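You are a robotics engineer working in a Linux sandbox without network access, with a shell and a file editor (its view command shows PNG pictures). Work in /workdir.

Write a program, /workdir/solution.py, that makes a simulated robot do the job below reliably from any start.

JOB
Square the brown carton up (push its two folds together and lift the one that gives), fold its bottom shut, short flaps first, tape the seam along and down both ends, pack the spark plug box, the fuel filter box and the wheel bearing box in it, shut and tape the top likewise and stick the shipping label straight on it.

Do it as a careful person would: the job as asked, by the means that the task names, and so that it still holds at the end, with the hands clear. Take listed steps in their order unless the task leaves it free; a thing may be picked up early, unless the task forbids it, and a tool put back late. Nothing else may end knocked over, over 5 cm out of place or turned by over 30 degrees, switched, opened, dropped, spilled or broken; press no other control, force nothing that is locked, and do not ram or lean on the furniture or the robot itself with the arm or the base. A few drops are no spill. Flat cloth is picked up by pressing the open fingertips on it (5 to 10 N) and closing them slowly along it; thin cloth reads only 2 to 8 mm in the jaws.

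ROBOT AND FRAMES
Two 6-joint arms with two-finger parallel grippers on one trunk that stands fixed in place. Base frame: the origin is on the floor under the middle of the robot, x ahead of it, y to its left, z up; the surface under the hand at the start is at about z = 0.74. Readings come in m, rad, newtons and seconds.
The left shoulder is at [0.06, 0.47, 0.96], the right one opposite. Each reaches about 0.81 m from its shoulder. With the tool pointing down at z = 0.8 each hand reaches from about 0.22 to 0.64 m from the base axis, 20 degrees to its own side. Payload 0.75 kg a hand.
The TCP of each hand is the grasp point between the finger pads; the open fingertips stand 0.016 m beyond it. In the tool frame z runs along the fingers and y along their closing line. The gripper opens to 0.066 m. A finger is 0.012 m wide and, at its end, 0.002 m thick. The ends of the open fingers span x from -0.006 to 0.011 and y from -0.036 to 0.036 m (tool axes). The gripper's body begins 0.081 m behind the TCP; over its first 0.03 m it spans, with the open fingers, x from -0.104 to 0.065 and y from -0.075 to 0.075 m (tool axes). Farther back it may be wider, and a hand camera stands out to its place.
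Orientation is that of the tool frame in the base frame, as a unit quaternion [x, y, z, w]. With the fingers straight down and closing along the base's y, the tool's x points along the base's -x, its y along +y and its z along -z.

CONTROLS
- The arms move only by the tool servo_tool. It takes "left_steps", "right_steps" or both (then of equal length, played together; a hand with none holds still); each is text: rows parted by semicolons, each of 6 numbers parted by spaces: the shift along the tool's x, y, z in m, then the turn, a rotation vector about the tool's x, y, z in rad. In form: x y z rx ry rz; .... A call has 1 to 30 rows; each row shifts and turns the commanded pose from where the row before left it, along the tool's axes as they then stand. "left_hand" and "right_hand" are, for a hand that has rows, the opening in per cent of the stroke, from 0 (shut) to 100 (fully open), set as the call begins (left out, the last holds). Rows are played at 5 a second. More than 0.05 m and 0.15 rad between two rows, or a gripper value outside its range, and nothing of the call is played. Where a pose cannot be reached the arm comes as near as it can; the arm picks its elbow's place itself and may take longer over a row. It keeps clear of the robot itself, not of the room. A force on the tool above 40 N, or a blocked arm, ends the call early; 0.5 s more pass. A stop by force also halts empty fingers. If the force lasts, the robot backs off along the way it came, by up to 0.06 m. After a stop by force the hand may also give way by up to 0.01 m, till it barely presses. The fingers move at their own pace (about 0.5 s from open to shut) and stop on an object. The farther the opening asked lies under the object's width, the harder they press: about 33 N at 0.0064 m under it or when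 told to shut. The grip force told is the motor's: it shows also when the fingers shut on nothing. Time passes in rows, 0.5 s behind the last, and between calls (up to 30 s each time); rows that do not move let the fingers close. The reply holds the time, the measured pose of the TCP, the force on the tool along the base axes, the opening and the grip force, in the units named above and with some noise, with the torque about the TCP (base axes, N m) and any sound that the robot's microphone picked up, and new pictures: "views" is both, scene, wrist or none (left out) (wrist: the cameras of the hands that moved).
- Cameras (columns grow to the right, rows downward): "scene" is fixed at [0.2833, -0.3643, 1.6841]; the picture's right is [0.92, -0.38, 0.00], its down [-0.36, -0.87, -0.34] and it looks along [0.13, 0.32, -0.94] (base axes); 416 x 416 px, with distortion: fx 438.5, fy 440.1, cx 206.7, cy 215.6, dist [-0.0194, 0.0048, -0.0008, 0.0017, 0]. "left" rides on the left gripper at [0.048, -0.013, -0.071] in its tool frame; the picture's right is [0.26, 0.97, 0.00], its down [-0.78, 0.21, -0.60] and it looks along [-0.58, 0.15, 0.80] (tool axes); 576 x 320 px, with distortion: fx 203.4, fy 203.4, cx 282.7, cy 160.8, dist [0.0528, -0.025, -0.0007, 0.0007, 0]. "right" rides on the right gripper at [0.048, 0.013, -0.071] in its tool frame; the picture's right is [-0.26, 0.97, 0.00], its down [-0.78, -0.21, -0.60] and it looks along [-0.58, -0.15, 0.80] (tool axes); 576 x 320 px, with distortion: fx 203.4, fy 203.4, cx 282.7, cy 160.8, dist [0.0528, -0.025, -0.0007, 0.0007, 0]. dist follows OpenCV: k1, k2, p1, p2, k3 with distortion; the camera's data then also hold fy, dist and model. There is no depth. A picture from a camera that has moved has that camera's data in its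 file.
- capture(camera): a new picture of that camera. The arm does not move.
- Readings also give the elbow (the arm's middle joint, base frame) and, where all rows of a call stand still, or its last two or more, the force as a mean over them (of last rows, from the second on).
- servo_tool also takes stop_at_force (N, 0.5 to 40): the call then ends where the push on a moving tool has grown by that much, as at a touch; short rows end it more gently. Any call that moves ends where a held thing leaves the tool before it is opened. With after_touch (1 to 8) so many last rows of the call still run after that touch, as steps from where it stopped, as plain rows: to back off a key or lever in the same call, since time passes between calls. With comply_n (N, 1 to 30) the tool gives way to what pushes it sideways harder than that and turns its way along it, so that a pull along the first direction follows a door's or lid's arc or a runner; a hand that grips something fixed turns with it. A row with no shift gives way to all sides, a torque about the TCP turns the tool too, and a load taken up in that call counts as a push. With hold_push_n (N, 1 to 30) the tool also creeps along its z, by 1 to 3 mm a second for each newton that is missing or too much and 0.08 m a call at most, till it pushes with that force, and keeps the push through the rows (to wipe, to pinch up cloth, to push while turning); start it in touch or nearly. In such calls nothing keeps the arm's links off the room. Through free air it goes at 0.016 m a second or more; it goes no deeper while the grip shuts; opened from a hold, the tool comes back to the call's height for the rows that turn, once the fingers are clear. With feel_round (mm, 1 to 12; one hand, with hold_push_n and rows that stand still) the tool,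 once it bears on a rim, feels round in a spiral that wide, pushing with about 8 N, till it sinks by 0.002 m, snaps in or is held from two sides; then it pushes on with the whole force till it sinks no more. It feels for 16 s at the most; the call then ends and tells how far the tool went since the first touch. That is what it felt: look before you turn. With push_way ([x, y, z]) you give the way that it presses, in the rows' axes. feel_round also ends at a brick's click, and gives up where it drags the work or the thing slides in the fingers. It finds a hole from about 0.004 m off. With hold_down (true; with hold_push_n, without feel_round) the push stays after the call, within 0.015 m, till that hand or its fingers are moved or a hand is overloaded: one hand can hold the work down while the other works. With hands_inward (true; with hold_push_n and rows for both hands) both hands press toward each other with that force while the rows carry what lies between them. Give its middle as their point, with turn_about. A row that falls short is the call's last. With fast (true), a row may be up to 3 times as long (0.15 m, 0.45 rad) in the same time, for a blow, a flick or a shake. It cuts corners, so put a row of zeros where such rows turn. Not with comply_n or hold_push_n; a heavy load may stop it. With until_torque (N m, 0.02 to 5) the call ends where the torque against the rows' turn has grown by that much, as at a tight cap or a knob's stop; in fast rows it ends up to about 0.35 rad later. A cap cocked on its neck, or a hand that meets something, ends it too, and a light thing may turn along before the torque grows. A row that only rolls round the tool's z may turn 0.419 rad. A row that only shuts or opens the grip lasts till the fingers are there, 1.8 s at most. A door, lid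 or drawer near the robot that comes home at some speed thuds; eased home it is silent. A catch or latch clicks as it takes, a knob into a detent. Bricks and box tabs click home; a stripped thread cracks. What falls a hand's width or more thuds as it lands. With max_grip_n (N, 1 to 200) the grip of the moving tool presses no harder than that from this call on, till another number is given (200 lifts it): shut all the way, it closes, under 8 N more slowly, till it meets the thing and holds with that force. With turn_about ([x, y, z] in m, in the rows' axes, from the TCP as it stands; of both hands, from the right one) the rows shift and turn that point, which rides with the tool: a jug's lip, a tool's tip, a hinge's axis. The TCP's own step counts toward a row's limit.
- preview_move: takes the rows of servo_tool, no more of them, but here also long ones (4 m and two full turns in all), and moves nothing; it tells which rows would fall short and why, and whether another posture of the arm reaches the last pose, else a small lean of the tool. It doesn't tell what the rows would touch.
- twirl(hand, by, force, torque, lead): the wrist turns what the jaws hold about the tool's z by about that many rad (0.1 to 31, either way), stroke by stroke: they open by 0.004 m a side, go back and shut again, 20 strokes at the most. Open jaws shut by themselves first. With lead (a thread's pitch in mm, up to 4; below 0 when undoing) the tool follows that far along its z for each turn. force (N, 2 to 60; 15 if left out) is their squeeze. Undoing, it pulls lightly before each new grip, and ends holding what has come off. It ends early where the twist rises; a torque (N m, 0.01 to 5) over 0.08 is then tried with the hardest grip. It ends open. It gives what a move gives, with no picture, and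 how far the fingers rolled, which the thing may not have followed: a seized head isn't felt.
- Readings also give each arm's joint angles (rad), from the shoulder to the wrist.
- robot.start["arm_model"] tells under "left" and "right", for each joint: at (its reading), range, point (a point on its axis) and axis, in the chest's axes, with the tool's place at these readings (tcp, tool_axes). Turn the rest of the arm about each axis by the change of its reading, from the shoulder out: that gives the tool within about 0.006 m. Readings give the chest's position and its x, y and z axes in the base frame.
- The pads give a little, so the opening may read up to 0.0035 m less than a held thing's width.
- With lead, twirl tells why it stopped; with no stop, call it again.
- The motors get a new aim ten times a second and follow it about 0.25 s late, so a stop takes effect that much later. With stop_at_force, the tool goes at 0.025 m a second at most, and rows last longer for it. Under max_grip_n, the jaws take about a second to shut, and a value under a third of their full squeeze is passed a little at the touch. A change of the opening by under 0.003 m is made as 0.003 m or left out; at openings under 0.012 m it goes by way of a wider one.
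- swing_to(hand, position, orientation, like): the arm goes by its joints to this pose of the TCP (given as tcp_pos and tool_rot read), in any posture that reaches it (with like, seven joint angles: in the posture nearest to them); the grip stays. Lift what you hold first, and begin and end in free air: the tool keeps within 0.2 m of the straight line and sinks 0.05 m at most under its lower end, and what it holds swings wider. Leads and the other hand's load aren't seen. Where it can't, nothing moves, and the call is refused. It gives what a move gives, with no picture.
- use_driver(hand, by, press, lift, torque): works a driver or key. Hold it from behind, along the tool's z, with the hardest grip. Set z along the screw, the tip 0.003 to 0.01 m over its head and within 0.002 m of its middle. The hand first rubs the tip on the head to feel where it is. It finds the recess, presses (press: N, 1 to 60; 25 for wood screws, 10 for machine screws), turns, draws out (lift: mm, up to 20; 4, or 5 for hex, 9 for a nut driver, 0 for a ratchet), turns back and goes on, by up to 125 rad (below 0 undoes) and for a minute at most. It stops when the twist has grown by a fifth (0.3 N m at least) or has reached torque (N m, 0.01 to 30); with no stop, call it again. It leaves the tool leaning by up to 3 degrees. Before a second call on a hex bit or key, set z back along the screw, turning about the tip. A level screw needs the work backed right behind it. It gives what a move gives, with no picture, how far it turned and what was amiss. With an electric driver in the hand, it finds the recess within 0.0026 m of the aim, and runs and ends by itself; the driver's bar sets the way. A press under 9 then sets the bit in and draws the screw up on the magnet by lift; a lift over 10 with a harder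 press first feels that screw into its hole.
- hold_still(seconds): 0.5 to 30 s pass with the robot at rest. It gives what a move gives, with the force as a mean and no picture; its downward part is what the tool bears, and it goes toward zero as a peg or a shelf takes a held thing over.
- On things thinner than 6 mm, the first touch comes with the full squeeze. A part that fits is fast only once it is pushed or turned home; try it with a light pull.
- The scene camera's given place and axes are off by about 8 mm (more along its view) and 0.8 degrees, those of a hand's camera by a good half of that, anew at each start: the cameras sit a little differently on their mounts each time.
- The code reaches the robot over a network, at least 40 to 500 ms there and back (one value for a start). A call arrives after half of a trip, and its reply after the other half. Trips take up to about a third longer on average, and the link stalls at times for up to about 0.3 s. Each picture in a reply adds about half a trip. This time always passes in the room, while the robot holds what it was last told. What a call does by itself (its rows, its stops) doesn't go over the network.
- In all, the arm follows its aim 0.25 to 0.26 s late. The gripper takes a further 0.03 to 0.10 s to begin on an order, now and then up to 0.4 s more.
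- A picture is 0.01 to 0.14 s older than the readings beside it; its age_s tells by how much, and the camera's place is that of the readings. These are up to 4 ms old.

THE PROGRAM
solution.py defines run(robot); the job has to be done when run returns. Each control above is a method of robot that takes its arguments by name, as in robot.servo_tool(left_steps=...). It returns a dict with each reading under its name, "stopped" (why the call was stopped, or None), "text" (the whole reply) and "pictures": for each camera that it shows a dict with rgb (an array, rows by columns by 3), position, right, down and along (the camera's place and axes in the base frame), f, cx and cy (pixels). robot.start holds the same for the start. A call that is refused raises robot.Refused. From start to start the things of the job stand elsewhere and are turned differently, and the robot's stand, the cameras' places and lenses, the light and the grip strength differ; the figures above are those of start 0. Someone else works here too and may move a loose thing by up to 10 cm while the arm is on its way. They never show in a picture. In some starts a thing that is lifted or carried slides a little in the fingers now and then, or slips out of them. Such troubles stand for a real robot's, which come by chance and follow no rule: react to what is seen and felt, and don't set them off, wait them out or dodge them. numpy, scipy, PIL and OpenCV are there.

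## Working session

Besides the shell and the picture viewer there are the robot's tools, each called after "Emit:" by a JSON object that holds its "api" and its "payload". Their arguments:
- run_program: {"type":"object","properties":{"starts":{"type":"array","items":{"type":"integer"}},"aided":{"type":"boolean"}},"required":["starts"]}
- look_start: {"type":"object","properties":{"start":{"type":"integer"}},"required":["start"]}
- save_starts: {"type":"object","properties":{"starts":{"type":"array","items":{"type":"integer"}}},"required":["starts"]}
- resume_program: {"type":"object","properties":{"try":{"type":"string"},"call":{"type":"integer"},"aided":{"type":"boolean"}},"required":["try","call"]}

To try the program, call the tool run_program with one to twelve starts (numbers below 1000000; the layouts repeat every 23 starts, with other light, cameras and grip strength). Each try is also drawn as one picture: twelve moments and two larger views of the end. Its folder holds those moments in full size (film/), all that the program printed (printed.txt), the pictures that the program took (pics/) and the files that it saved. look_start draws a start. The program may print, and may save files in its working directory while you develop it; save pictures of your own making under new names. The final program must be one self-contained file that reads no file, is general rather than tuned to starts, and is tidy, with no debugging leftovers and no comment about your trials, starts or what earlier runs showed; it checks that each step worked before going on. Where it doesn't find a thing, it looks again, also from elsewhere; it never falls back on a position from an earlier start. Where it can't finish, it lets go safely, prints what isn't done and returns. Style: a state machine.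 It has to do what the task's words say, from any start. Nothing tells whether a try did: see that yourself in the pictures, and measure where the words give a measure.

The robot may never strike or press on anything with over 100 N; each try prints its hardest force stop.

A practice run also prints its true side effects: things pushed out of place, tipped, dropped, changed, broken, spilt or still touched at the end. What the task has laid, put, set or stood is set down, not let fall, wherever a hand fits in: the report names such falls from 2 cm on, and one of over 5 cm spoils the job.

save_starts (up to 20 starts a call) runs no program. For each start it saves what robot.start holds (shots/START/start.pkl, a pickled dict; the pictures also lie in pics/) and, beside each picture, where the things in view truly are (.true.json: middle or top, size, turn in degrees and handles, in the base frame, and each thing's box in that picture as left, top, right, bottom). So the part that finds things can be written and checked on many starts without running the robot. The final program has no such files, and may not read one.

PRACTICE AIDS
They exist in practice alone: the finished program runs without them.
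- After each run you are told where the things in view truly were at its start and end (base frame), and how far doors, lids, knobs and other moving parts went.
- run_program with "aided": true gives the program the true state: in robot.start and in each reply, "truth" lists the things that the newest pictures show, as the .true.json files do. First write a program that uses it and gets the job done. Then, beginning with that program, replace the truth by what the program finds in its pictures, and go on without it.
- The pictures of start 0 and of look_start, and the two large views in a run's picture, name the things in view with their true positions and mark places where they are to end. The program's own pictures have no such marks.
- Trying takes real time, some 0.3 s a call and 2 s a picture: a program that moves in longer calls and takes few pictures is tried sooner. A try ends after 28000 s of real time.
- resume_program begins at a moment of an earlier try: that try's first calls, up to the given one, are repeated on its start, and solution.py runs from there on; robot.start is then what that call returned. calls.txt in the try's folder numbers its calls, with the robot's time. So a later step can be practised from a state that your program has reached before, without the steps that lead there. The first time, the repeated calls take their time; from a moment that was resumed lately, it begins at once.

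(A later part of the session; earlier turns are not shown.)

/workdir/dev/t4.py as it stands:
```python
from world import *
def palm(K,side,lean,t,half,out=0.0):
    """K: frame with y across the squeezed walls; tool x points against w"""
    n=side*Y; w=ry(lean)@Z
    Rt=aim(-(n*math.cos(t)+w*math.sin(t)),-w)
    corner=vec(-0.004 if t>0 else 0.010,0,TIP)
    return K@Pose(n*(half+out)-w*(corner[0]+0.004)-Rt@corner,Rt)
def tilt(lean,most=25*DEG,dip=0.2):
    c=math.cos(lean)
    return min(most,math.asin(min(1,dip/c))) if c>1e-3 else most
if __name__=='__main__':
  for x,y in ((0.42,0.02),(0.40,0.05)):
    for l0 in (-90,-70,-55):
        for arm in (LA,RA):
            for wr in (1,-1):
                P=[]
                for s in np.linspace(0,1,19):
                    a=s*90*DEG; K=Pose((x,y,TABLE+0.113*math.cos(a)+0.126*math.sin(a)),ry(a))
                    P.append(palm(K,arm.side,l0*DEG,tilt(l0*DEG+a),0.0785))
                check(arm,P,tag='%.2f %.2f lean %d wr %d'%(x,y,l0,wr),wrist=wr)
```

```bash
cd /workdir; cat src/p1_core.py
```

```text
import math

import cv2
import numpy as np
from scipy import ndimage
from scipy.interpolate import make_interp_spline
from scipy.optimize import least_squares
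from scipy.spatial.transform import Rotation

DEG = math.pi / 180
X, Y, Z = np.eye(3)
DOWN = np.diag([-1.0, 1.0, -1.0])
TABLE = 0.74
BOARD_TOP = TABLE + 0.006
TIP = 0.016                      # fingertips beyond the TCP
STROKE = 0.066


class Trouble(Exception):
    """A step did not work out."""


class Lost(Trouble):
    """What the fingers held has left them."""


# ---------------------------------------------------------------- geometry

def vec(*a):
    return np.array(a, float)


def unit(v):
    v = np.asarray(v, float)
    return v / np.linalg.norm(v)


def wrap(a, period=2 * math.pi):
    return (a + period / 2) % period - period / 2


def turn(v):
    """Rotation matrix of a rotation vector."""
    return cv2.Rodrigues(np.asarray(v, float).copy())[0]


def rotvec(R):
    return Rotation.from_matrix(R).as_rotvec()


def rx(a):
    c, s = math.cos(a), math.sin(a)
    return np.array([[1, 0, 0], [0, c, -s], [0, s, c]])


def ry(a):
    c, s = math.cos(a), math.sin(a)
    return np.array([[c, 0, s], [0, 1, 0], [-s, 0, c]])


def rz(a):
    c, s = math.cos(a), math.sin(a)
    return np.array([[c, -s, 0], [s, c, 0], [0, 0, 1]])


def aim(z, x):
    """Rotation whose z is given and whose x lies as near to the given one as it can."""
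    z = unit(z)
    x = unit(x - z * (z @ x))
    return np.column_stack([x, np.cross(z, x), z])


class Pose:
    def __init__(self, p=(0, 0, 0), R=None):
        self.p = np.array(p, float)
        self.R = np.eye(3) if R is None else np.array(R, float)

    def __matmul__(self, other):
        if isinstance(other, Pose):
            return Pose(self.p + self.R @ other.p, self.R @ other.R)
        return np.asarray(other, float) @ self.R.T + self.p

    def inv(self):
        return Pose(-self.R.T @ self.p, self.R.T)

    def shifted(self, d):
        return Pose(self.p + d, self.R)

    def back(self, d):
        return self.shifted(-d * self.R[:, 2])

    def toward(self, other, t):
        return Pose(self.p + t * (other.p - self.p), self.R @ turn(t * rotvec(self.R.T @ other.R)))

    def gap(self, other):
        return np.linalg.norm(other.p - self.p), np.linalg.norm(rotvec(self.R.T @ other.R))

    @property
    def yaw(self):
        return math.atan2(self.R[1, 0], self.R[0, 0])


def nudge(v):
    return Pose(v[:3], turn(v[3:6]))


def flat(x, y, yaw, z=0.0):
    return Pose((x, y, z), rz(yaw))


def tip_at(p, R):
    """Pose of the TCP that puts the middle of the fingertips at p."""
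    return Pose(p, R).back(TIP)


class Block:
    """An upright box standing on the table, given by its footprint and height."""

    def __init__(self, place, length, width, height):
        self.frame = Pose((*place.p[:2], TABLE + height / 2), place.R)
        self.half = vec(length, width, height) / 2

    def distance(self, points):
        out = abs(self.frame.inv() @ points) - self.half
        return np.linalg.norm(np.maximum(out, 0), axis=-1) + np.minimum(out.max(-1), 0)


def lattice(low, high, step=0.02):
    axes = [np.linspace(a, b, math.ceil((b - a) / step) + 1) for a, b in zip(low, high)]
    return np.stack(np.meshgrid(*axes, indexing="ij"), -1).reshape(-1, 3)


def finger_points(width):
    """Points on the edges of both fingers, in the tool frame."""
    return np.array([(x, side * (width / 2 + y), TIP - 0.071 * t)
                     for t in np.linspace(0, 1, 8) for side in (1, -1)
                     for x in (-0.002 - 0.022 * t, 0.010 + 0.02 * t) for y in (0, 0.002 + 0.025 * t)])


HAND_BODY = np.vstack([lattice((-0.03, -0.075, -0.105), (0.03, 0.075, -0.075)),
                       lattice((0.04, -0.027, -0.09), (0.064, 0.027, -0.066)),
                       lattice((-0.11, -0.022, -0.14), (-0.06, 0.022, -0.09)),
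                       lattice((-0.033, -0.033, -0.23), (0.033, 0.033, -0.105), 0.033)])


# ---------------------------------------------------------------- arms

class Arm:
    """Kinematics of one arm, with the errors that the survey finds in its readings."""

    LIMITS = np.array([[-3.054, 3.054], [-1.815, 1.2217], [0.2, 3.106],
                       [-3.054, 3.054], [-1.83, 2.199], [-3.054, 3.054]])
    UPPER, FORE, HAND = vec(0.0596, 0, 0.3), 0.3, 0.1998
    SOFTNESS = vec(0.38, 0.205, 0.17, 0.68, 0.3, 3.5) * DEG        # per N m
    push = np.zeros(3)                                             # force that is to be exerted ...
    probe = TIP * Z                                                # ... by this point of the tool frame
    load = (0.0, np.zeros(3))                                      # mass and centre of what the hand carries

    def __init__(self, name):
        self.name = name
        self.side = 1 if name == "left" else -1
        self.shoulder = vec(0.06, 0.47 * self.side, 0.96)
        self.errors = np.zeros(18)        # joint zeros, place of the base, seat of the camera
        self.q = self.goal = self.sent = None
        self.width = STROKE
        self.drift = np.zeros(6)          # what the model of sag and friction misses
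        self.slack = np.zeros(6)          # side of its friction that each joint rests on
        self.anchored = False

    def chain(self, q):
        """Nominal tool pose, and a point and the direction of each joint's axis."""
        s = -self.side
        R0 = rz(s * q[0])
        R1 = R0 @ ry(q[1])
        R2 = R1 @ ry(q[2])
        R3 = R2 @ rz(s * q[3])
        R4 = R3 @ ry(q[4])
        elbow = self.shoulder + R1 @ self.UPPER
        wrist = elbow + R2[:, 2] * self.FORE
        tool = Pose(wrist + R4[:, 2] * self.HAND, R4 @ rz(s * q[5]))
        points = np.array([self.shoulder, self.shoulder, elbow, wrist, wrist, wrist])
        axes = np.array([s * Z, R0[:, 1], R0[:, 1], s * R2[:, 2], R3[:, 1], s * R4[:, 2]])
        return tool, points, axes

    def base(self, errors):
        R = turn(errors[9:12])
        return Pose(self.shoulder + errors[6:9] - R @ self.shoulder, R)

    def fk(self, q, errors=None):
        errors = self.errors if errors is None else errors
        return self.base(errors) @ self.chain(q + errors[:6])[0]

    @property
    def wrist(self):
        """The way that the wrist is bent: 1 or -1."""
        return 1 if self.goal is None or self.goal[4] > 0 else -1

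    def ik(self, pose, wrist=None):
        """Joint readings that put the tool at the pose, or None."""
        q = self.solve(self.base(self.errors).inv() @ pose, wrist or self.wrist)
        return None if q is None else q - self.errors[:6]

    def solve(self, pose, wrist):
        s = -self.side
        w = pose.p - pose.R[:, 2] * self.HAND - self.shoulder
        upper, crook = np.linalg.norm(self.UPPER), math.atan2(self.UPPER[0], self.UPPER[2])
        c = (w @ w - upper ** 2 - self.FORE ** 2) / (2 * upper * self.FORE)
        if abs(c) > 1:
            return None
        bend, swing = math.acos(c), math.atan2(w[1], w[0])
        lean = (math.atan2(math.hypot(w[0], w[1]), w[2]) - crook
                - math.atan2(self.FORE * math.sin(bend), upper + self.FORE * c))
        M = (rz(swing) @ ry(lean + bend + crook)).T @ pose.R
        return vec(s * swing, lean, bend + crook, s * math.atan2(wrist * M[1, 2], wrist * M[0, 2]),
                   wrist * math.acos(min(1.0, max(-1.0, M[2, 2]))), s * math.atan2(wrist * M[2, 1], -wrist * M[2, 0]))

    def room(self, pose, wrist=None):
        """Angle left before the nearest joint stop or a straight wrist; below 0 if the pose is out of reach."""
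        q = self.ik(pose, wrist)
        if q is None:
            return -1.0
        return min(abs(q[4]) - 0.12, *(q - self.LIMITS[:, 0]), *(self.LIMITS[:, 1] - q))

    def give(self, q):
        """Sag and friction band of each joint, in rad."""
        tool, points, axes = self.chain(q)
        elbow, wrist = points[2], points[3]
        load = np.zeros(6)
        for mass, centre, borne in ((0.8, 0.3 * self.shoulder + 0.7 * elbow, 2),
                                    (0.73, 0.38 * elbow + 0.62 * wrist, 3),
                                    (0.72, wrist + tool.R @ vec(-0.01, 0, 0.069), 6)):
            moments = np.cross(centre - points[:borne], -9.81 * mass * Z)
            load[:borne] += (moments * axes[:borne]).sum(1)
        sag = vec(0, 0.205, 0.103, 0.8, 0.7, 0) * DEG * load
        for point, force in ((self.probe, self.push), (self.load[1], 9.81 * self.load[0] * Z)):
            sag -= self.SOFTNESS * (np.cross(tool @ point - points, force) * axes).sum(1)
        return sag, vec(0.18, 0.68 + 0.07 * abs(load[1]), 0.5, 0.17, 0.3, 0.27) * DEG

    def command(self, q):
        """Nominal pose to ask for, so that the joints come to rest at q."""
        self.slack = np.clip(self.slack + (q - self.goal) / (0.25 * DEG), -1, 1)
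        self.goal = q
        sag, band = self.give(q)
        return self.chain(q - sag + band * self.slack + self.drift)[0]

    @property
    def pose(self):
        return self.fk(self.q)

    @property
    def target(self):
        return self.fk(self.goal)

    @property
    def miss(self):
        return self.pose.gap(self.target)[0]


# ---------------------------------------------------------------- cameras

class View:
    """One picture with the pose of its camera."""

    def __init__(self, picture, arm=None):
        self.rgb = np.asarray(picture["rgb"])
        self.focal = vec(picture["f"], picture.get("fy", picture["f"]))
        self.centre = vec(picture["cx"], picture["cy"])
        self.dist = np.asarray(picture.get("dist", np.zeros(5)), float)
        u, _, v = np.linalg.svd(np.column_stack([picture[k] for k in ("right", "down", "along")]))
        self.told = self.pose = Pose(picture["position"], u @ v)
        self.arm = arm
        if arm is not None:
            self.q, self.width = arm.q.copy(), arm.width
            self.seat = arm.chain(self.q)[0].inv() @ self.told

    def placed(self, errors):
        if self.arm is None:
            return self.told @ nudge(errors)
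        return self.arm.fk(self.q, errors) @ self.seat @ nudge(errors[12:])

    def project(self, points):
        """Pixels of the points; those behind or far beside the camera land outside the picture."""
        local = (np.asarray(points, float).reshape(-1, 3) - self.pose.p) @ self.pose.R
        x, y = (local[:, :2] / np.maximum(local[:, 2:], 1e-4)).T
        r2 = np.minimum(x * x + y * y, 3.0)
        k1, k2, p1, p2, k3 = self.dist
        gain = 1 + r2 * (k1 + r2 * (k2 + r2 * k3))
        uv = np.column_stack([x * gain + 2 * p1 * x * y + p2 * (r2 + 2 * x * x),
                              y * gain + 2 * p2 * x * y + p1 * (r2 + 2 * y * y)])
        uv[local[:, 2] < 0.005] = -1e4
        return np.clip(uv * self.focal + self.centre, -1e4, 1e4)

    def sights(self, uv):
        """Unit rays through the pixels, in the camera's frame."""
        K = np.array([[self.focal[0], 0, self.centre[0]], [0, self.focal[1], self.centre[1]], [0, 0, 1]])
        n = cv2.undistortPoints(np.asarray(uv, float).reshape(-1, 1, 2), K, self.dist).reshape(-1, 2)
        rays = np.column_stack([n, np.ones(len(n))])
        return rays / np.linalg.norm(rays, axis=1, keepdims=True)

    def on_level(self, uv, z):
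        rays = self.sights(uv) @ self.pose.R.T
        return self.pose.p + rays * ((z - self.pose.p[2]) / rays[:, 2:])

    def sample(self, image, points, shape):
        uv = self.project(points).reshape(*shape, 2).astype(np.float32)
        return cv2.remap(image, uv[..., 0], uv[..., 1], cv2.INTER_LINEAR)


# ---------------------------------------------------------------- motion

class Body:
    """Moves the arms along paths of true tool poses and takes pictures."""

    ROW = 0.2
    heard = []

    def __init__(self, robot):
        self.robot = robot
        self.left, self.right = Arm("left"), Arm("right")
        self.arms = {"left": self.left, "right": self.right}
        self.scene_errors = np.zeros(6)
        self.read(robot.start)
        for arm in self.arms.values():
            self.reset(arm)

    def read(self, reply):
        self.heard += [line[6:].strip() for line in reply.get("text", "").splitlines() if line.startswith("heard:")]
        for name, arm in self.arms.items():
            if name + "_tcp_pos" not in reply:
                continue
            arm.width = float(reply[name + "_grip_width"])
            arm.force = np.array(reply[name + "_ft_force"], float)
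            q = np.delete(np.array(reply[name + "_joint angles"], float), 2)
            arm.q = q
        return reply

    def call(self, control, **arguments):
        try:
            return self.read(getattr(self.robot, control)(**arguments))
        except self.robot.Refused as refusal:
            raise Trouble(f"{control} was refused: {refusal}")

    @staticmethod
    def reset(arm):
        arm.drift, arm.slack, arm.push, arm.anchored = np.zeros(6), np.zeros(6), np.zeros(3), False
        arm.goal = arm.q.copy()
        arm.sent = arm.command(arm.goal)

    def look(self, camera):
        picture = self.call("capture", camera=camera)
        picture = picture["pictures"][camera] if "pictures" in picture else picture
        view = View(picture, self.arms.get(camera))
        view.pose = view.placed(self.scene_errors if view.arm is None else view.arm.errors)
        return view

    def swing(self, arm, q):
        """Goes by the joints, in free air. This also fixes where the commanded pose is."""
        arm.goal = arm.q.copy()
        asked = arm.command(q)
        try:
            reply = self.call("swing_to", hand=arm.name, position=asked.p.tolist(),
                              orientation=Rotation.from_matrix(asked.R).as_quat().tolist(),
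                              like=np.insert(q, 2, 0.0).tolist())
        except Trouble:
            self.reset(arm)
            raise
        arm.sent, arm.anchored = asked, True
        self.check(reply, [arm])

    def check(self, reply, arms):
        if reply.get("stopped"):
            for arm in arms:
                self.reset(arm)
            raise (Lost if "left the tool" in reply["stopped"] else Trouble)(f"the move was stopped: {reply['stopped']}")

    def play(self, joints, push=None, **options):
        """Plays rows of joint readings; joints maps each moving arm to its rows, push to its force at their end or at each."""
        count = len(next(iter(joints.values())))
        ramps = {arm: force if np.ndim(force) == 2 else np.linspace(arm.push, force, count + 1)[1:]
                 for arm, force in (push or {}).items()}
        joints = {**{arm: [arm.goal] * count for arm in ramps}, **joints}
        rows = {arm: [] for arm in joints}
        for n, stations in enumerate(zip(*joints.values())):
            steps = {}
            for arm, q in zip(joints, stations):
                if arm in ramps:
                    arm.push = ramps[arm][n]
                asked = arm.command(q)
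                steps[arm], arm.sent = arm.sent.inv() @ asked, asked
            gaps = np.array([Pose().gap(step) for step in steps.values()])
            parts = max(1, math.ceil((gaps / (0.049, 0.148)).max()))
            for arm, step in steps.items():
                spin = rotvec(step.R) / parts
                rows[arm] += [np.r_[turn(-i * spin) @ step.p / parts, spin] for i in range(parts)]
        for first in range(0, len(next(iter(rows.values()))), 30):
            texts = {arm.name + "_steps": "; ".join(" ".join(f"{v:.6f}" for v in row) for row in part[first:first + 30])
                     for arm, part in rows.items()}
            self.check(self.call("servo_tool", views="none", **texts, **options), joints)

    def move(self, paths, speed=0.12, spin=0.5, push=None, **options):
        """Follows straight lines through the poses; paths maps each moving arm to as many of them."""
        paths = {arm: [path] if isinstance(path, Pose) else list(path) for arm, path in paths.items()}
        joints = {arm: [] for arm in paths}
        last = {arm: arm.target for arm in paths}
        arrivals = [0]
        for goals in zip(*paths.values()):
            gaps = [last[arm].gap(goal) for arm, goal in zip(paths, goals)]
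            count = max(1, *(math.ceil(max(d / speed, a / spin) / self.ROW - 1e-6) for d, a in gaps))
            for arm, goal in zip(paths, goals):
                for i in range(1, count + 1):
                    pose = last[arm].toward(goal, i / count)
                    q = arm.ik(pose)
                    if arm.room(pose) < 0 or abs(q - (joints[arm] or [arm.goal])[-1]).max() > 1.0:
                        raise Trouble(f"the {arm.name} arm cannot follow a path near {pose.p.round(3)}")
                    joints[arm].append(q)
                last[arm] = goal
            arrivals.append(arrivals[-1] + count)
        push = {arm: force if np.ndim(force) == 1 else make_interp_spline(arrivals, [arm.push, *force], 1)(
            np.arange(arrivals[-1]) + 1) for arm, force in (push or {}).items()}
        self.play(joints, push, **options)

    def sweep(self, goals, speed=0.2, spin=0.65, **options):
        """Goes straight through joint space; goals maps each moving arm to its joint readings."""
        shares = np.linspace(0, 1, 21)
        count = 1
        for arm, q in goals.items():
            arm.drift = np.zeros(6)
            poses = [arm.fk(arm.goal + t * (q - arm.goal)) for t in shares]
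            far, turned = np.max([a.gap(b) for a, b in zip(poses, poses[1:])], axis=0) * 20
            count = max(count, math.ceil(max(far / speed, turned / spin, abs(q - arm.goal).max() / 1.2) / self.ROW))
        self.play({arm: list(np.linspace(arm.goal, q, count + 1)[1:]) for arm, q in goals.items()}, **options)

    def settle(self, *arms, within=0.0015, tries=3):
        """Takes up what sag and friction have left, in free air."""
        if any(arm.miss > 0.011 for arm in arms):
            raise Trouble("a hand is held up by something")
        for _ in range(tries):
            off = [arm for arm in arms if arm.miss > within]
            if not off:
                return
            for arm in off:
                miss = arm.goal - arm.q
                far = abs(miss) > 0.12 * DEG
                onward = far & (np.sign(miss) * arm.slack > 0.5)
                arm.drift += np.where(onward, 1.0, 0.6 * far) * miss
                arm.slack = np.where(far, np.sign(miss), arm.slack)
            self.play({arm: [arm.goal] for arm in off})

    def press(self, push, rows=4):
        """Changes the force that the fingertips exert where they are."""
        self.play({arm: [arm.goal] * rows for arm in push}, push)

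    def grip(self, arm, width, force=200):
        """Sets the opening and waits for the fingers."""
        self.play({arm: [arm.goal] * 3}, max_grip_n=force,
                  **{arm.name + "_hand": float(np.clip(100 * width / STROKE, 0, 100))})
```

```bash
cd /workdir; cat src/p2_survey.py; cat dev/steps.py
```

```text
# ---------------------------------------------------------------- colours and edges

def ratios(view):
    """Brightness, and log ratios of red to green and green to blue, for each pixel."""
    if not hasattr(view, "ratios"):
        r, g, b = np.moveaxis(cv2.GaussianBlur(view.rgb.astype(np.float32), (0, 0), 1.0) + 4, 2, 0)
        view.ratios = g - 4, np.log(r / g), np.log(g / b)
    return view.ratios


def table_mask(view):
    light, rg, gb = ratios(view)
    return (rg < -0.07) & (gb > -0.1) & (gb < 0.35) & (light > 35)


def tan_mask(view):
    light, rg, gb = ratios(view)
    return (rg > 0.07) & (rg < 0.45) & (gb > 0.15) & (gb < 0.8) & (light > 45)


def pick(image, uv):
    return ndimage.map_coordinates(image, [uv[:, 1], uv[:, 0]], order=1, output=np.float32)


def ridge_points(image, least):
    """Sub-pixel places where the image rises most steeply, and the way it rises there."""
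    gx, gy = (cv2.GaussianBlur(cv2.Sobel(image, cv2.CV_32F, i, 1 - i) / 8, (0, 0), 0.7) for i in (1, 0))
    slope = np.hypot(gx, gy)
    v, u = np.nonzero(slope > least)
    uv, peak = np.column_stack([u, v]).astype(float), slope[v, u]
    way = np.column_stack([gx[v, u], gy[v, u]]) / peak[:, None]
    before, after = pick(slope, uv - way), pick(slope, uv + way)
    keep = (peak > before) & (peak >= after)
    uv += way * (0.5 * (before - after) / np.minimum(before - 2 * peak + after, -1e-9))[:, None]
    return uv[keep], way[keep]


def tan_edges(view):
    """Rays to the border between card or wood and the table, and its inward normals."""
    r, g, _ = np.moveaxis(cv2.GaussianBlur(view.rgb.astype(np.float32), (0, 0), 1.0), 2, 0)
    uv, way = ridge_points((r - g) / cv2.GaussianBlur(r + g + 8, (0, 0), 3), 0.018)
    keep = ((pick(tan_mask(view).astype(np.float32), uv + 3.5 * way) > 0.9)
            & (pick(table_mask(view).astype(np.float32), uv - 3.5 * way) > 0.9))
    if not keep.any():
        return np.zeros((0, 3)), np.zeros((0, 2))
    return view.sights(uv[keep][::3]), way[keep][::3]


# ---------------------------------------------------------------- survey

class Slab:
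    """A flat tan thing on the table: the flat carton or a board.

    Each stretch of its outline is given as: outward normal, from and to along the side, and the
    distance out and height of its upper and of its lower edge.
    """

    def __init__(self, size, stretches, near, reach, yaws):
        self.size, self.near, self.reach, self.yaws = size, near, reach, yaws
        self.normals = np.array([s[0] for s in stretches])
        self.figures = np.array([s[1:] for s in stretches])
        self.place = None

    def sides(self, place, eye):
        """Both ends and the outward normal of each stretch, as seen from the eye."""
        frame = flat(*place, TABLE)
        eye = frame.inv() @ eye
        first, last, out1, z1, out2, z2 = self.figures.T
        out = self.normals @ eye
        upper = (out1 - out) / (eye[2] - z1) > (out2 - out) / (eye[2] - z2)
        middle = self.normals * np.where(upper, out1, out2)[:, None] + np.where(upper, z1, z2)[:, None] * Z
        along = abs(self.normals[:, [1, 0, 2]])
        return (frame @ (middle + along * first[:, None]), frame @ (middle + along * last[:, None]),
                self.normals @ frame.R.T)


def board(size, near):
    a, b = size[0] / 2, size[1] / 2
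    stretches = [(n, -along, along, out, 0.006, out, 0.0005) for n, out, along in
                 ((X, a, b), (-X, a, b), (Y, b, a), (-Y, b, a))]
    return Slab(size, stretches, near, 0.16, (-90, 90))


def flat_carton():
    stretches = [(Y, -0.045, 0.045, 0.185, 0.006, 0.185, 0.0005), (-Y, -0.045, 0.045, 0.185, 0.012, 0.185, 0.005)]
    for n in (X, -X):
        flap = sorted(n[0] * vec(0.055, 0.12))
        stretches += [(n, 0.04, 0.18, 0.1225, 0.009, 0.1258, 0.002), (n, -0.03, 0.03, 0.1258, 0.012, 0.1258, 0.0005),
                      (n, -0.18, -0.04, 0.1258, 0.012, 0.1225, 0.003),
                      (Y, *flap, 0.182, 0.006, 0.182, 0.0005), (-Y, *flap, 0.182, 0.012, 0.182, 0.005)]
    return Slab((0.252, 0.366), stretches, (0.45, 0.02), 0.16, (-45, 46))


class Plan:
    """A level grid of points over the table."""

    def __init__(self, low, high, step):
        self.step = step
        self.xs, self.ys = (np.arange(a, b, step) for a, b in zip(low, high))
        self.x, self.y = np.meshgrid(self.xs, self.ys, indexing="ij")

    def warp(self, view, image, z):
        points = np.stack([self.x, self.y, np.full_like(self.x, z)], -1)
        return view.sample(image.astype(np.float32), points, self.x.shape)

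    def box_kernel(self, size, yaw, rim):
        """Masks of a turned rectangle and of a rim round it."""
        n = int((math.hypot(*size) / 2 + rim) / self.step) + 1
        x, y = np.meshgrid(*[np.arange(-n, n + 1) * self.step] * 2, indexing="ij")
        c, s = math.cos(yaw), math.sin(yaw)
        out = np.maximum(abs(c * x + s * y) - size[0] / 2, abs(c * y - s * x) - size[1] / 2)
        return (out <= 0).astype(np.float32), ((out > 0) & (out < rim)).astype(np.float32), out

    def best(self, score, allowed):
        i = np.unravel_index(np.argmax(np.where(allowed, score, -np.inf)), score.shape)
        return score[i], self.x[i], self.y[i]


def correlate(image, kernel):
    return cv2.filter2D(image, -1, kernel, borderType=cv2.BORDER_CONSTANT)


def guess_slabs(views, slabs):
    """Rough places of the slabs, from a plan of tan and table votes."""
    plan = Plan((0.1, -0.7), (0.9, 0.7), 0.005)
    tan = sum(plan.warp(v, tan_mask(v), BOARD_TOP) for v in views)
    table = sum(plan.warp(v, table_mask(v), BOARD_TOP) for v in views)
    bare, wood = table / (tan + table + 0.5), tan / (tan + table + 0.5)
    for slab in slabs:
        allowed = np.hypot(plan.x - slab.near[0], plan.y - slab.near[1]) < slab.reach
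        found = []
        for yaw in np.arange(*slab.yaws, 3) * DEG:
            inside, rim, out = plan.box_kernel(slab.size, yaw, 0.02)
            border = inside * (out > -0.02)
            score = (correlate(bare, rim / rim.sum() - inside / inside.sum() - border / border.sum())
                     + correlate(wood, border / border.sum()))
            found.append((*plan.best(score, allowed), yaw))
        score, *slab.place = max(found)
        if score < 0.5:
            raise Trouble("the flat carton and the two boards were not all seen")
        local = flat(*slab.place).inv() @ np.stack([plan.x, plan.y, 0 * plan.x], -1)
        taken = (abs(local[..., :2]) < vec(*slab.size) / 2).all(-1)
        bare[taken], wood[taken] = 0.5, 0.0


def outlines(slabs, places, eye):
    return [np.vstack(part) for part in zip(*(s.sides(p, eye) for s, p in zip(slabs, places)))]


def side_planes(start, end, eye):
    normals = np.cross(start - eye, end - eye)
    return normals / np.linalg.norm(normals, axis=1, keepdims=True)


def match_sides(pose, rays, inward, sides, gate):
    """For each edge ray the side that it belongs to, or -1."""
    start, end, outward = sides
    planes = side_planes(start, end, pose.p)
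    planes *= -np.sign((planes * outward).sum(1))[:, None]
    rays = rays @ pose.R.T
    hits = pose.p + rays * ((BOARD_TOP - pose.p[2]) / np.minimum(rays[:, 2:], -1e-3))
    along = ((hits[:, None] - start) * (end - start)).sum(2) / ((end - start) ** 2).sum(1)
    facing = (planes @ pose.R)[:, :2]
    facing /= np.linalg.norm(facing, axis=1, keepdims=True)
    miss = abs(rays @ planes.T)
    miss[(abs(along - 0.5) > 0.5 + 0.3 * gate / np.linalg.norm(end - start, axis=1))
         | (inward @ facing.T < 0.9)] = np.inf
    return np.where(miss.min(1) < gate, miss.argmin(1), -1)


def calibrate(body, views, slabs):
    """Fits the errors of both arms and all cameras, and the slabs' places, to the edges in the views."""
    arm_spread = np.r_[0.02, 0.01, 0.012, 0.05, 0.04, 0.025, [0.005] * 3, 0.006, 0.01, 0.002, [0.005] * 3, [0.006] * 3]
    spread = np.r_[arm_spread, arm_spread, 0.005, 0.005, 0.012, [0.009] * 3, [1.0] * 3 * len(slabs)]
    spans = {body.left: slice(0, 18), body.right: slice(18, 36), None: slice(36, 42)}
    prior = np.r_[np.zeros(42), np.ravel([s.place for s in slabs])]
    edges = [tan_edges(v) for v in views]

    def misses(x, view, rays, which):
        pose = view.placed(x[spans[view.arm]])
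        start, end, _ = outlines(slabs, x[42:].reshape(-1, 3), view.told.p)
        return ((rays @ pose.R.T) * side_planes(start, end, pose.p)[which]).sum(1) * view.focal[0]

    x = prior.copy()
    for gate in (30, 24, 18, 13, 9, 6, 4, 3, 2.5, 2.5):
        H, g = np.diag(spread ** -2), (x - prior) / spread ** 2
        shares = []
        for view, (rays, inward) in zip(views, edges):
            view.pose = view.placed(x[spans[view.arm]])
            sides = outlines(slabs, x[42:].reshape(-1, 3), view.pose.p)
            which = match_sides(view.pose, rays, inward, sides, gate / view.focal[0])
            shares.append(((which >= 0).sum(), len(which)))
            rays, which = rays[which >= 0], which[which >= 0]
            r = misses(x, view, rays, which)
            columns = np.r_[np.arange(42)[spans[view.arm]], 42:len(x)]
            J = np.column_stack([misses(x + 1e-5 * np.eye(len(x))[c], view, rays, which) - r for c in columns]) / 1e-5
            weight = 0.15 / (1 + (3 * r / gate) ** 2) / (gate / 2.5) ** 2
            H[np.ix_(columns, columns)] += J.T @ (J * weight[:, None])
            g[columns] += J.T @ (weight * r)
        x -= np.linalg.solve(H, g)
    for arm in body.arms.values():
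        arm.errors = x[spans[arm]].copy()
    body.scene_errors = x[36:42].copy()
    for view in views:
        view.pose = view.placed(x[spans[view.arm]])
    for slab, place in zip(slabs, x[42:].reshape(-1, 3)):
        slab.place = place
    return np.array(shares)


def make_slabs():
    return [flat_carton(), board((0.35, 0.16), (0.48, 0.35)), board((0.35, 0.22), (0.45, -0.32))]


REST = vec(-0.25, -0.55, 2.1, 0.0, 1.45, -0.25)
SURVEY = np.array([[-0.1, -0.62, 2.72, 0.88, 0.62, -2.67], [0.47, 0.66, 1.12, -0.36, 1.72, -2.66],
                   [0.8, 0.15, 1.86, -0.09, 1.02, -2.01], [1.45, -0.12, 2.28, -1.48, 1.39, -1.31],
                   [0.53, 0.13, 2.0, -0.58, 0.57, -0.91], [0.7, -0.14, 2.55, 1.94, 0.48, -0.6],
                   [0.56, 0.3, 1.58, 0.39, 1.71, -0.1], [0.95, -0.11, 2.12, 0.13, 0.63, 0.89],
                   [0.18, 0.18, 1.89, 1.17, 1.17, 1.93], [0.54, 0.56, 1.17, 0.04, 1.48, 2.02]])


def survey(body):
    """Looks at the table from many sides, calibrates, and returns the slabs and the views."""
    arms = (body.left, body.right)
    for arm in arms:
        body.swing(arm, REST)
    views = [body.look("scene")]
    for q in SURVEY:
        body.sweep({arm: q for arm in arms})
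        body.call("hold_still", seconds=0.5)
        views += [body.look(arm.name) for arm in arms]
    body.sweep({arm: REST for arm in arms})
    slabs = make_slabs()
    for _ in range(2):
        guess_slabs(views, slabs)
        shares = calibrate(body, views, slabs)
    return slabs, views, shares
from geo import *
from t4 import palm,tilt
def short2(K,side,d,h,y,tau,lean,width=STROKE):
    """inner fingertip d inside the hinge and h above it, y toward the other side; lean: toward the middle"""
    R=ry(-side*lean*DEG)@aim(vec(0,-side*math.sin(tau*DEG),-math.cos(tau*DEG)),side*Y)
    inner=-np.sign(R[0,1])*side
    return K@Pose(vec(side*(0.11-d),-side*y,0.0475+h)-R@vec(0.002,inner*(width/2+0.002),TIP),R)
SH=[(-0.03,0.10,0.0,48,20),(-0.028,0.063,0.004,44,20),(-0.008,0.063,0.004,42,20),(0.018,0.058,0.004,36,12),(0.04,0.046,0.002,28,3),(0.05,0.032,0.0,25,0),(0.05,0.026,0.036,25,0),(0.044,0.0,0.04,25,0),(0.033,-0.028,0.04,25,0)]
SF=[(0,0),(0,0),(-2,-2),(-3,-2.5),(-2.5,-2.5),(-1.8,-3),(-1.6,-3),(0,-4),(2.5,-3)]
def level(K,side,d,h,pitch,x=0.0):
    R=aim(vec(0,-side*math.cos(pitch*DEG),-math.sin(pitch*DEG)),-Z)
    return K@Pose(vec(x,side*(0.075-d),0.051+h)-R@vec(0.006,0,TIP),R)
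LG=[(-0.03,0.058,12),(-0.004,0.058,12),(0.017,0.056,12),(0.037,0.046,13),(0.052,0.028,14),(0.058,0.008,40)]
if __name__=='__main__':
    K=flat(0.415,0.04,25*DEG,0.866)
    for k in SH+[(0.008,-0.028,0.04,25,0,0.012)]:
        a=max(0,math.degrees(math.atan2(k[0],k[1]))); O=panels(K,(a,a,0,0)); P={s:short2(K,s,*k) for s in (1,-1)}; w=k[5] if len(k)>5 else STROKE
        print(k,'a %.0f'%a,[(near(O,P[r.side]@BODY),near(O,P[r.side]@finger_points(w)),round(r.room(P[r.side])/DEG)) for r in (LA,RA)],'apart %.0f'%(1000*apart(P[1],P[-1],w,w)))
    for wr in (1,-1):
      for k in LG:
        a=max(0,math.degrees(math.atan2(k[0],k[1]))); O=panels(K,(90,90,a,a)); P={s:level(K,s,*k) for s in (1,-1)}
        print(wr,k,'a %.0f'%a,[(near(O,P[r.side]@BODY),round(r.room(P[r.side],wr)/DEG),(r.ik(P[r.side],wr)[3:]/DEG).round()) for r in (LA,RA)],'apart %.0f'%(1000*apart(P[1],P[-1],bl=wr,br=wr)))
    for arm in (LA,RA):
        P=[]
        for s in np.linspace(0,1,19):
            a=s*90*DEG; k=flat(0.433,0.02,0).toward(K,s); k.p[2]=TABLE+0.113*math.cos(a)+0.126*math.sin(a)
            P.append(palm(k@Pose(R=ry(a)),arm.side,-70*DEG,tilt(-70*DEG+a),0.0785))
        check(arm,P+[P[-1].back(0.04)],wrist=-1)
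def arc(a,r): a*=DEG; return r*math.sin(a)-0.0035*math.cos(a), r*math.cos(a)+0.0035*math.sin(a)
def FF(a,r,M=0.22): a*=DEG; return -M/r*math.cos(a),-M/r*math.sin(a)
def touch(R,point,normal,at=0.0):
    """tip (at: place along the closing line) rests on the surface point"""
    m=normal@R
    return Pose(point+normal*(0.006*abs(m[0])+0.001*abs(m[1]))-R@vec(0.004,at,TIP),R)
def slant(heading,tau,up=-1):
    z=vec(math.cos(heading*DEG)*math.sin(tau*DEG),math.sin(heading*DEG)*math.sin(tau*DEG),-math.cos(tau*DEG))
    return aim(z,up*Z)
def lflap(K,side,x,a,r,tau=50,off=0.0):
    d,h=arc(a,r); n=vec(0,side*math.cos(a*DEG),math.sin(a*DEG))
    return K@touch(slant(-100 if side>0 else 57,tau),vec(x,side*(0.075-d),0.051+h)+off*n,n)
def straddle(K,x,y,width,tau=50,lift=0.0):
    R=slant(57,tau); far=np.sign(R[0,1]); h=unit(np.cross(R[:,1]*far,Z))
    P=touch(turn(h*-lift/0.066)@R,vec(x,y,0.0523+lift*width/0.132),Z)
    return K@P
GUN=np.column_stack([-Z,-X,Y])
def gun_at(K,x,z,lean,y=0.0): return K@Pose((x,y,z),ry(lean*DEG)@GUN)
G0=Pose((0.620,0.290,0.775))
HG=G0.inv()@tip_at(vec(0.442,0.323,0.753),DOWN)
def rolled(G,a,lift=0.0):
    piv=Pose((0,0.113,-0.027)); return (G@piv@Pose(R=rx(-a*DEG))@piv.inv()).shifted(lift*Z)
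def cyl(c,r): return np.array([(c[0]+r*math.cos(t),c[1]+r*math.sin(t),z) for t in np.arange(0,6.28,0.2) for z in (-0.027,0,0.027)])
GUNP=np.vstack([cyl((-0.106,0.06),0.053),cyl((0,0),0.012),lattice((-0.295,0.0225,-0.018),(-0.165,0.0435,0.018),0.01)])
HG=G0.inv()@tip_at(vec(0.430,0.323,0.755),DOWN@rz(math.pi))
COM=vec(-0.115,0.05,0)
def track(s):
    """roller centre (x,z), outward normal angle; s = length along the card from the middle of the top"""
    r=0.012; a=0.1125; top=0.0523; sg=np.sign(s) or 1; u=abs(s); ph=np.clip((u-a)/r,0,math.pi/2)
    return sg*(min(u,a)+(r+0.001)*math.sin(ph)),top+r*math.cos(ph)-max(0,u-a-r*math.pi/2),sg*ph
def lay(K,H,s,lean,N,drag=1.0,off=0.0):
    x,z,ph=track(s); n=K.R@vec(math.sin(ph),0,math.cos(ph)); t=K.R@vec(math.cos(ph),0,-math.sin(ph))
    G=gun_at(K,x,z,lean).shifted(off*n); F=-N*n+drag*(0.25*N+1.0)*t; P=G@H
    M=(np.cross(G.p-P.p,F)+np.cross(G@COM-P.p,3.8*Z))@P.R[:,2]
    return P@Pose(R=rz(2.5*DEG*M)),F
def side_hold(K,x,y=-0.06,depth=0.0):
    return K@touch(slant(90,50),vec(x,y,0.0523-depth),Z)
def palm2(K,side,lean,t,out=0.0):
    n,w=side*Y,ry(lean)@Z
    R=aim(-(n*math.cos(t)+w*math.sin(t)),-w)
    return K@tip_at(n*(0.0785+out+0.002*math.sin(t)),R)
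def gentle(lean): return min(25*DEG,math.asin(min(1,0.2/math.cos(lean))))
def tumble_path(A,B,before,after,lean,grasp=(0,0,0)):
    out=[]
    for s in np.linspace(0,1,11):
        a=s*90*DEG; k=A.toward(B,s); k.p[2]=TABLE+before*math.cos(a)+after*math.sin(a)+0.015
        out.append((k@Pose(R=ry(a))@Pose(grasp),lean,gentle(lean+a)))
    return out
def slide_path(A,B,lean,t0,t1): return [(A.toward(B,s),lean,t0+s*(t1-t0)) for s in np.linspace(0,1,6)]
def splay(K,side,a,r=0.058,tau=33):
    a*=DEG; way=vec(0,side*math.sin(a),math.cos(a)); n=vec(0,-side*math.cos(a),math.sin(a))
    R=aim(vec(0,-side*math.sin(tau*DEG),-math.cos(tau*DEG)),side*Y)
    gap=0.00175+(0.075-r)*max(0,math.tan((tau+16)*DEG-a))
    return K@Pose(vec(0,side*0.077,0.0505)+r*way+gap*n-R@vec(0.010,0,TIP),R),K.R@(-n*0.25/r)
def pinch(B,yaw,lean,along=0.0,depth=0.011):
    """B: frame on the middle of the box's top"""
    F=B@Pose(R=rz(yaw*DEG))
    return F@Pose((along,0,-depth),ry(-lean*DEG)@DOWN)@Pose((-0.004,0,-TIP))
def fold_short(K,side,a,r,tau=25):
    a*=DEG; way=vec(-side*math.sin(a),0,math.cos(a)); n=vec(side*math.cos(a),0,math.sin(a))
    R=aim(vec(0,-side*math.sin(tau*DEG),-math.cos(tau*DEG)),side*Y)
    gap=0.00175+(0.075-r)*math.tan(max(0,19*DEG-a))+0.002*abs(math.cos(a))+0.003*math.sin(a)
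    return K@Pose(vec(side*0.1115,0,0.0465)+r*way+gap*n-R@vec(0.004,0,TIP),R),K.R@(-n*0.22/r)
def fold_long(K,side,a,r,x=0.03):
    a*=DEG; way=vec(0,-side*math.sin(a),math.cos(a)); n=vec(0,side*math.cos(a),math.sin(a))
    return K@touch(slant(-78-K.yaw/DEG,45) if side>0 else slant(57,50),vec(x,side*0.077,0.0505)+r*way+0.00175*n,n),K.R@(-n*0.25/0.058)
SA=[(0,0.06),(15,0.06),(30,0.06),(45,0.058),(60,0.055),(75,0.052),(90,0.05),(105,0.047),(120,0.044),(135,0.042),(146,0.04),(156,0.04)]
```

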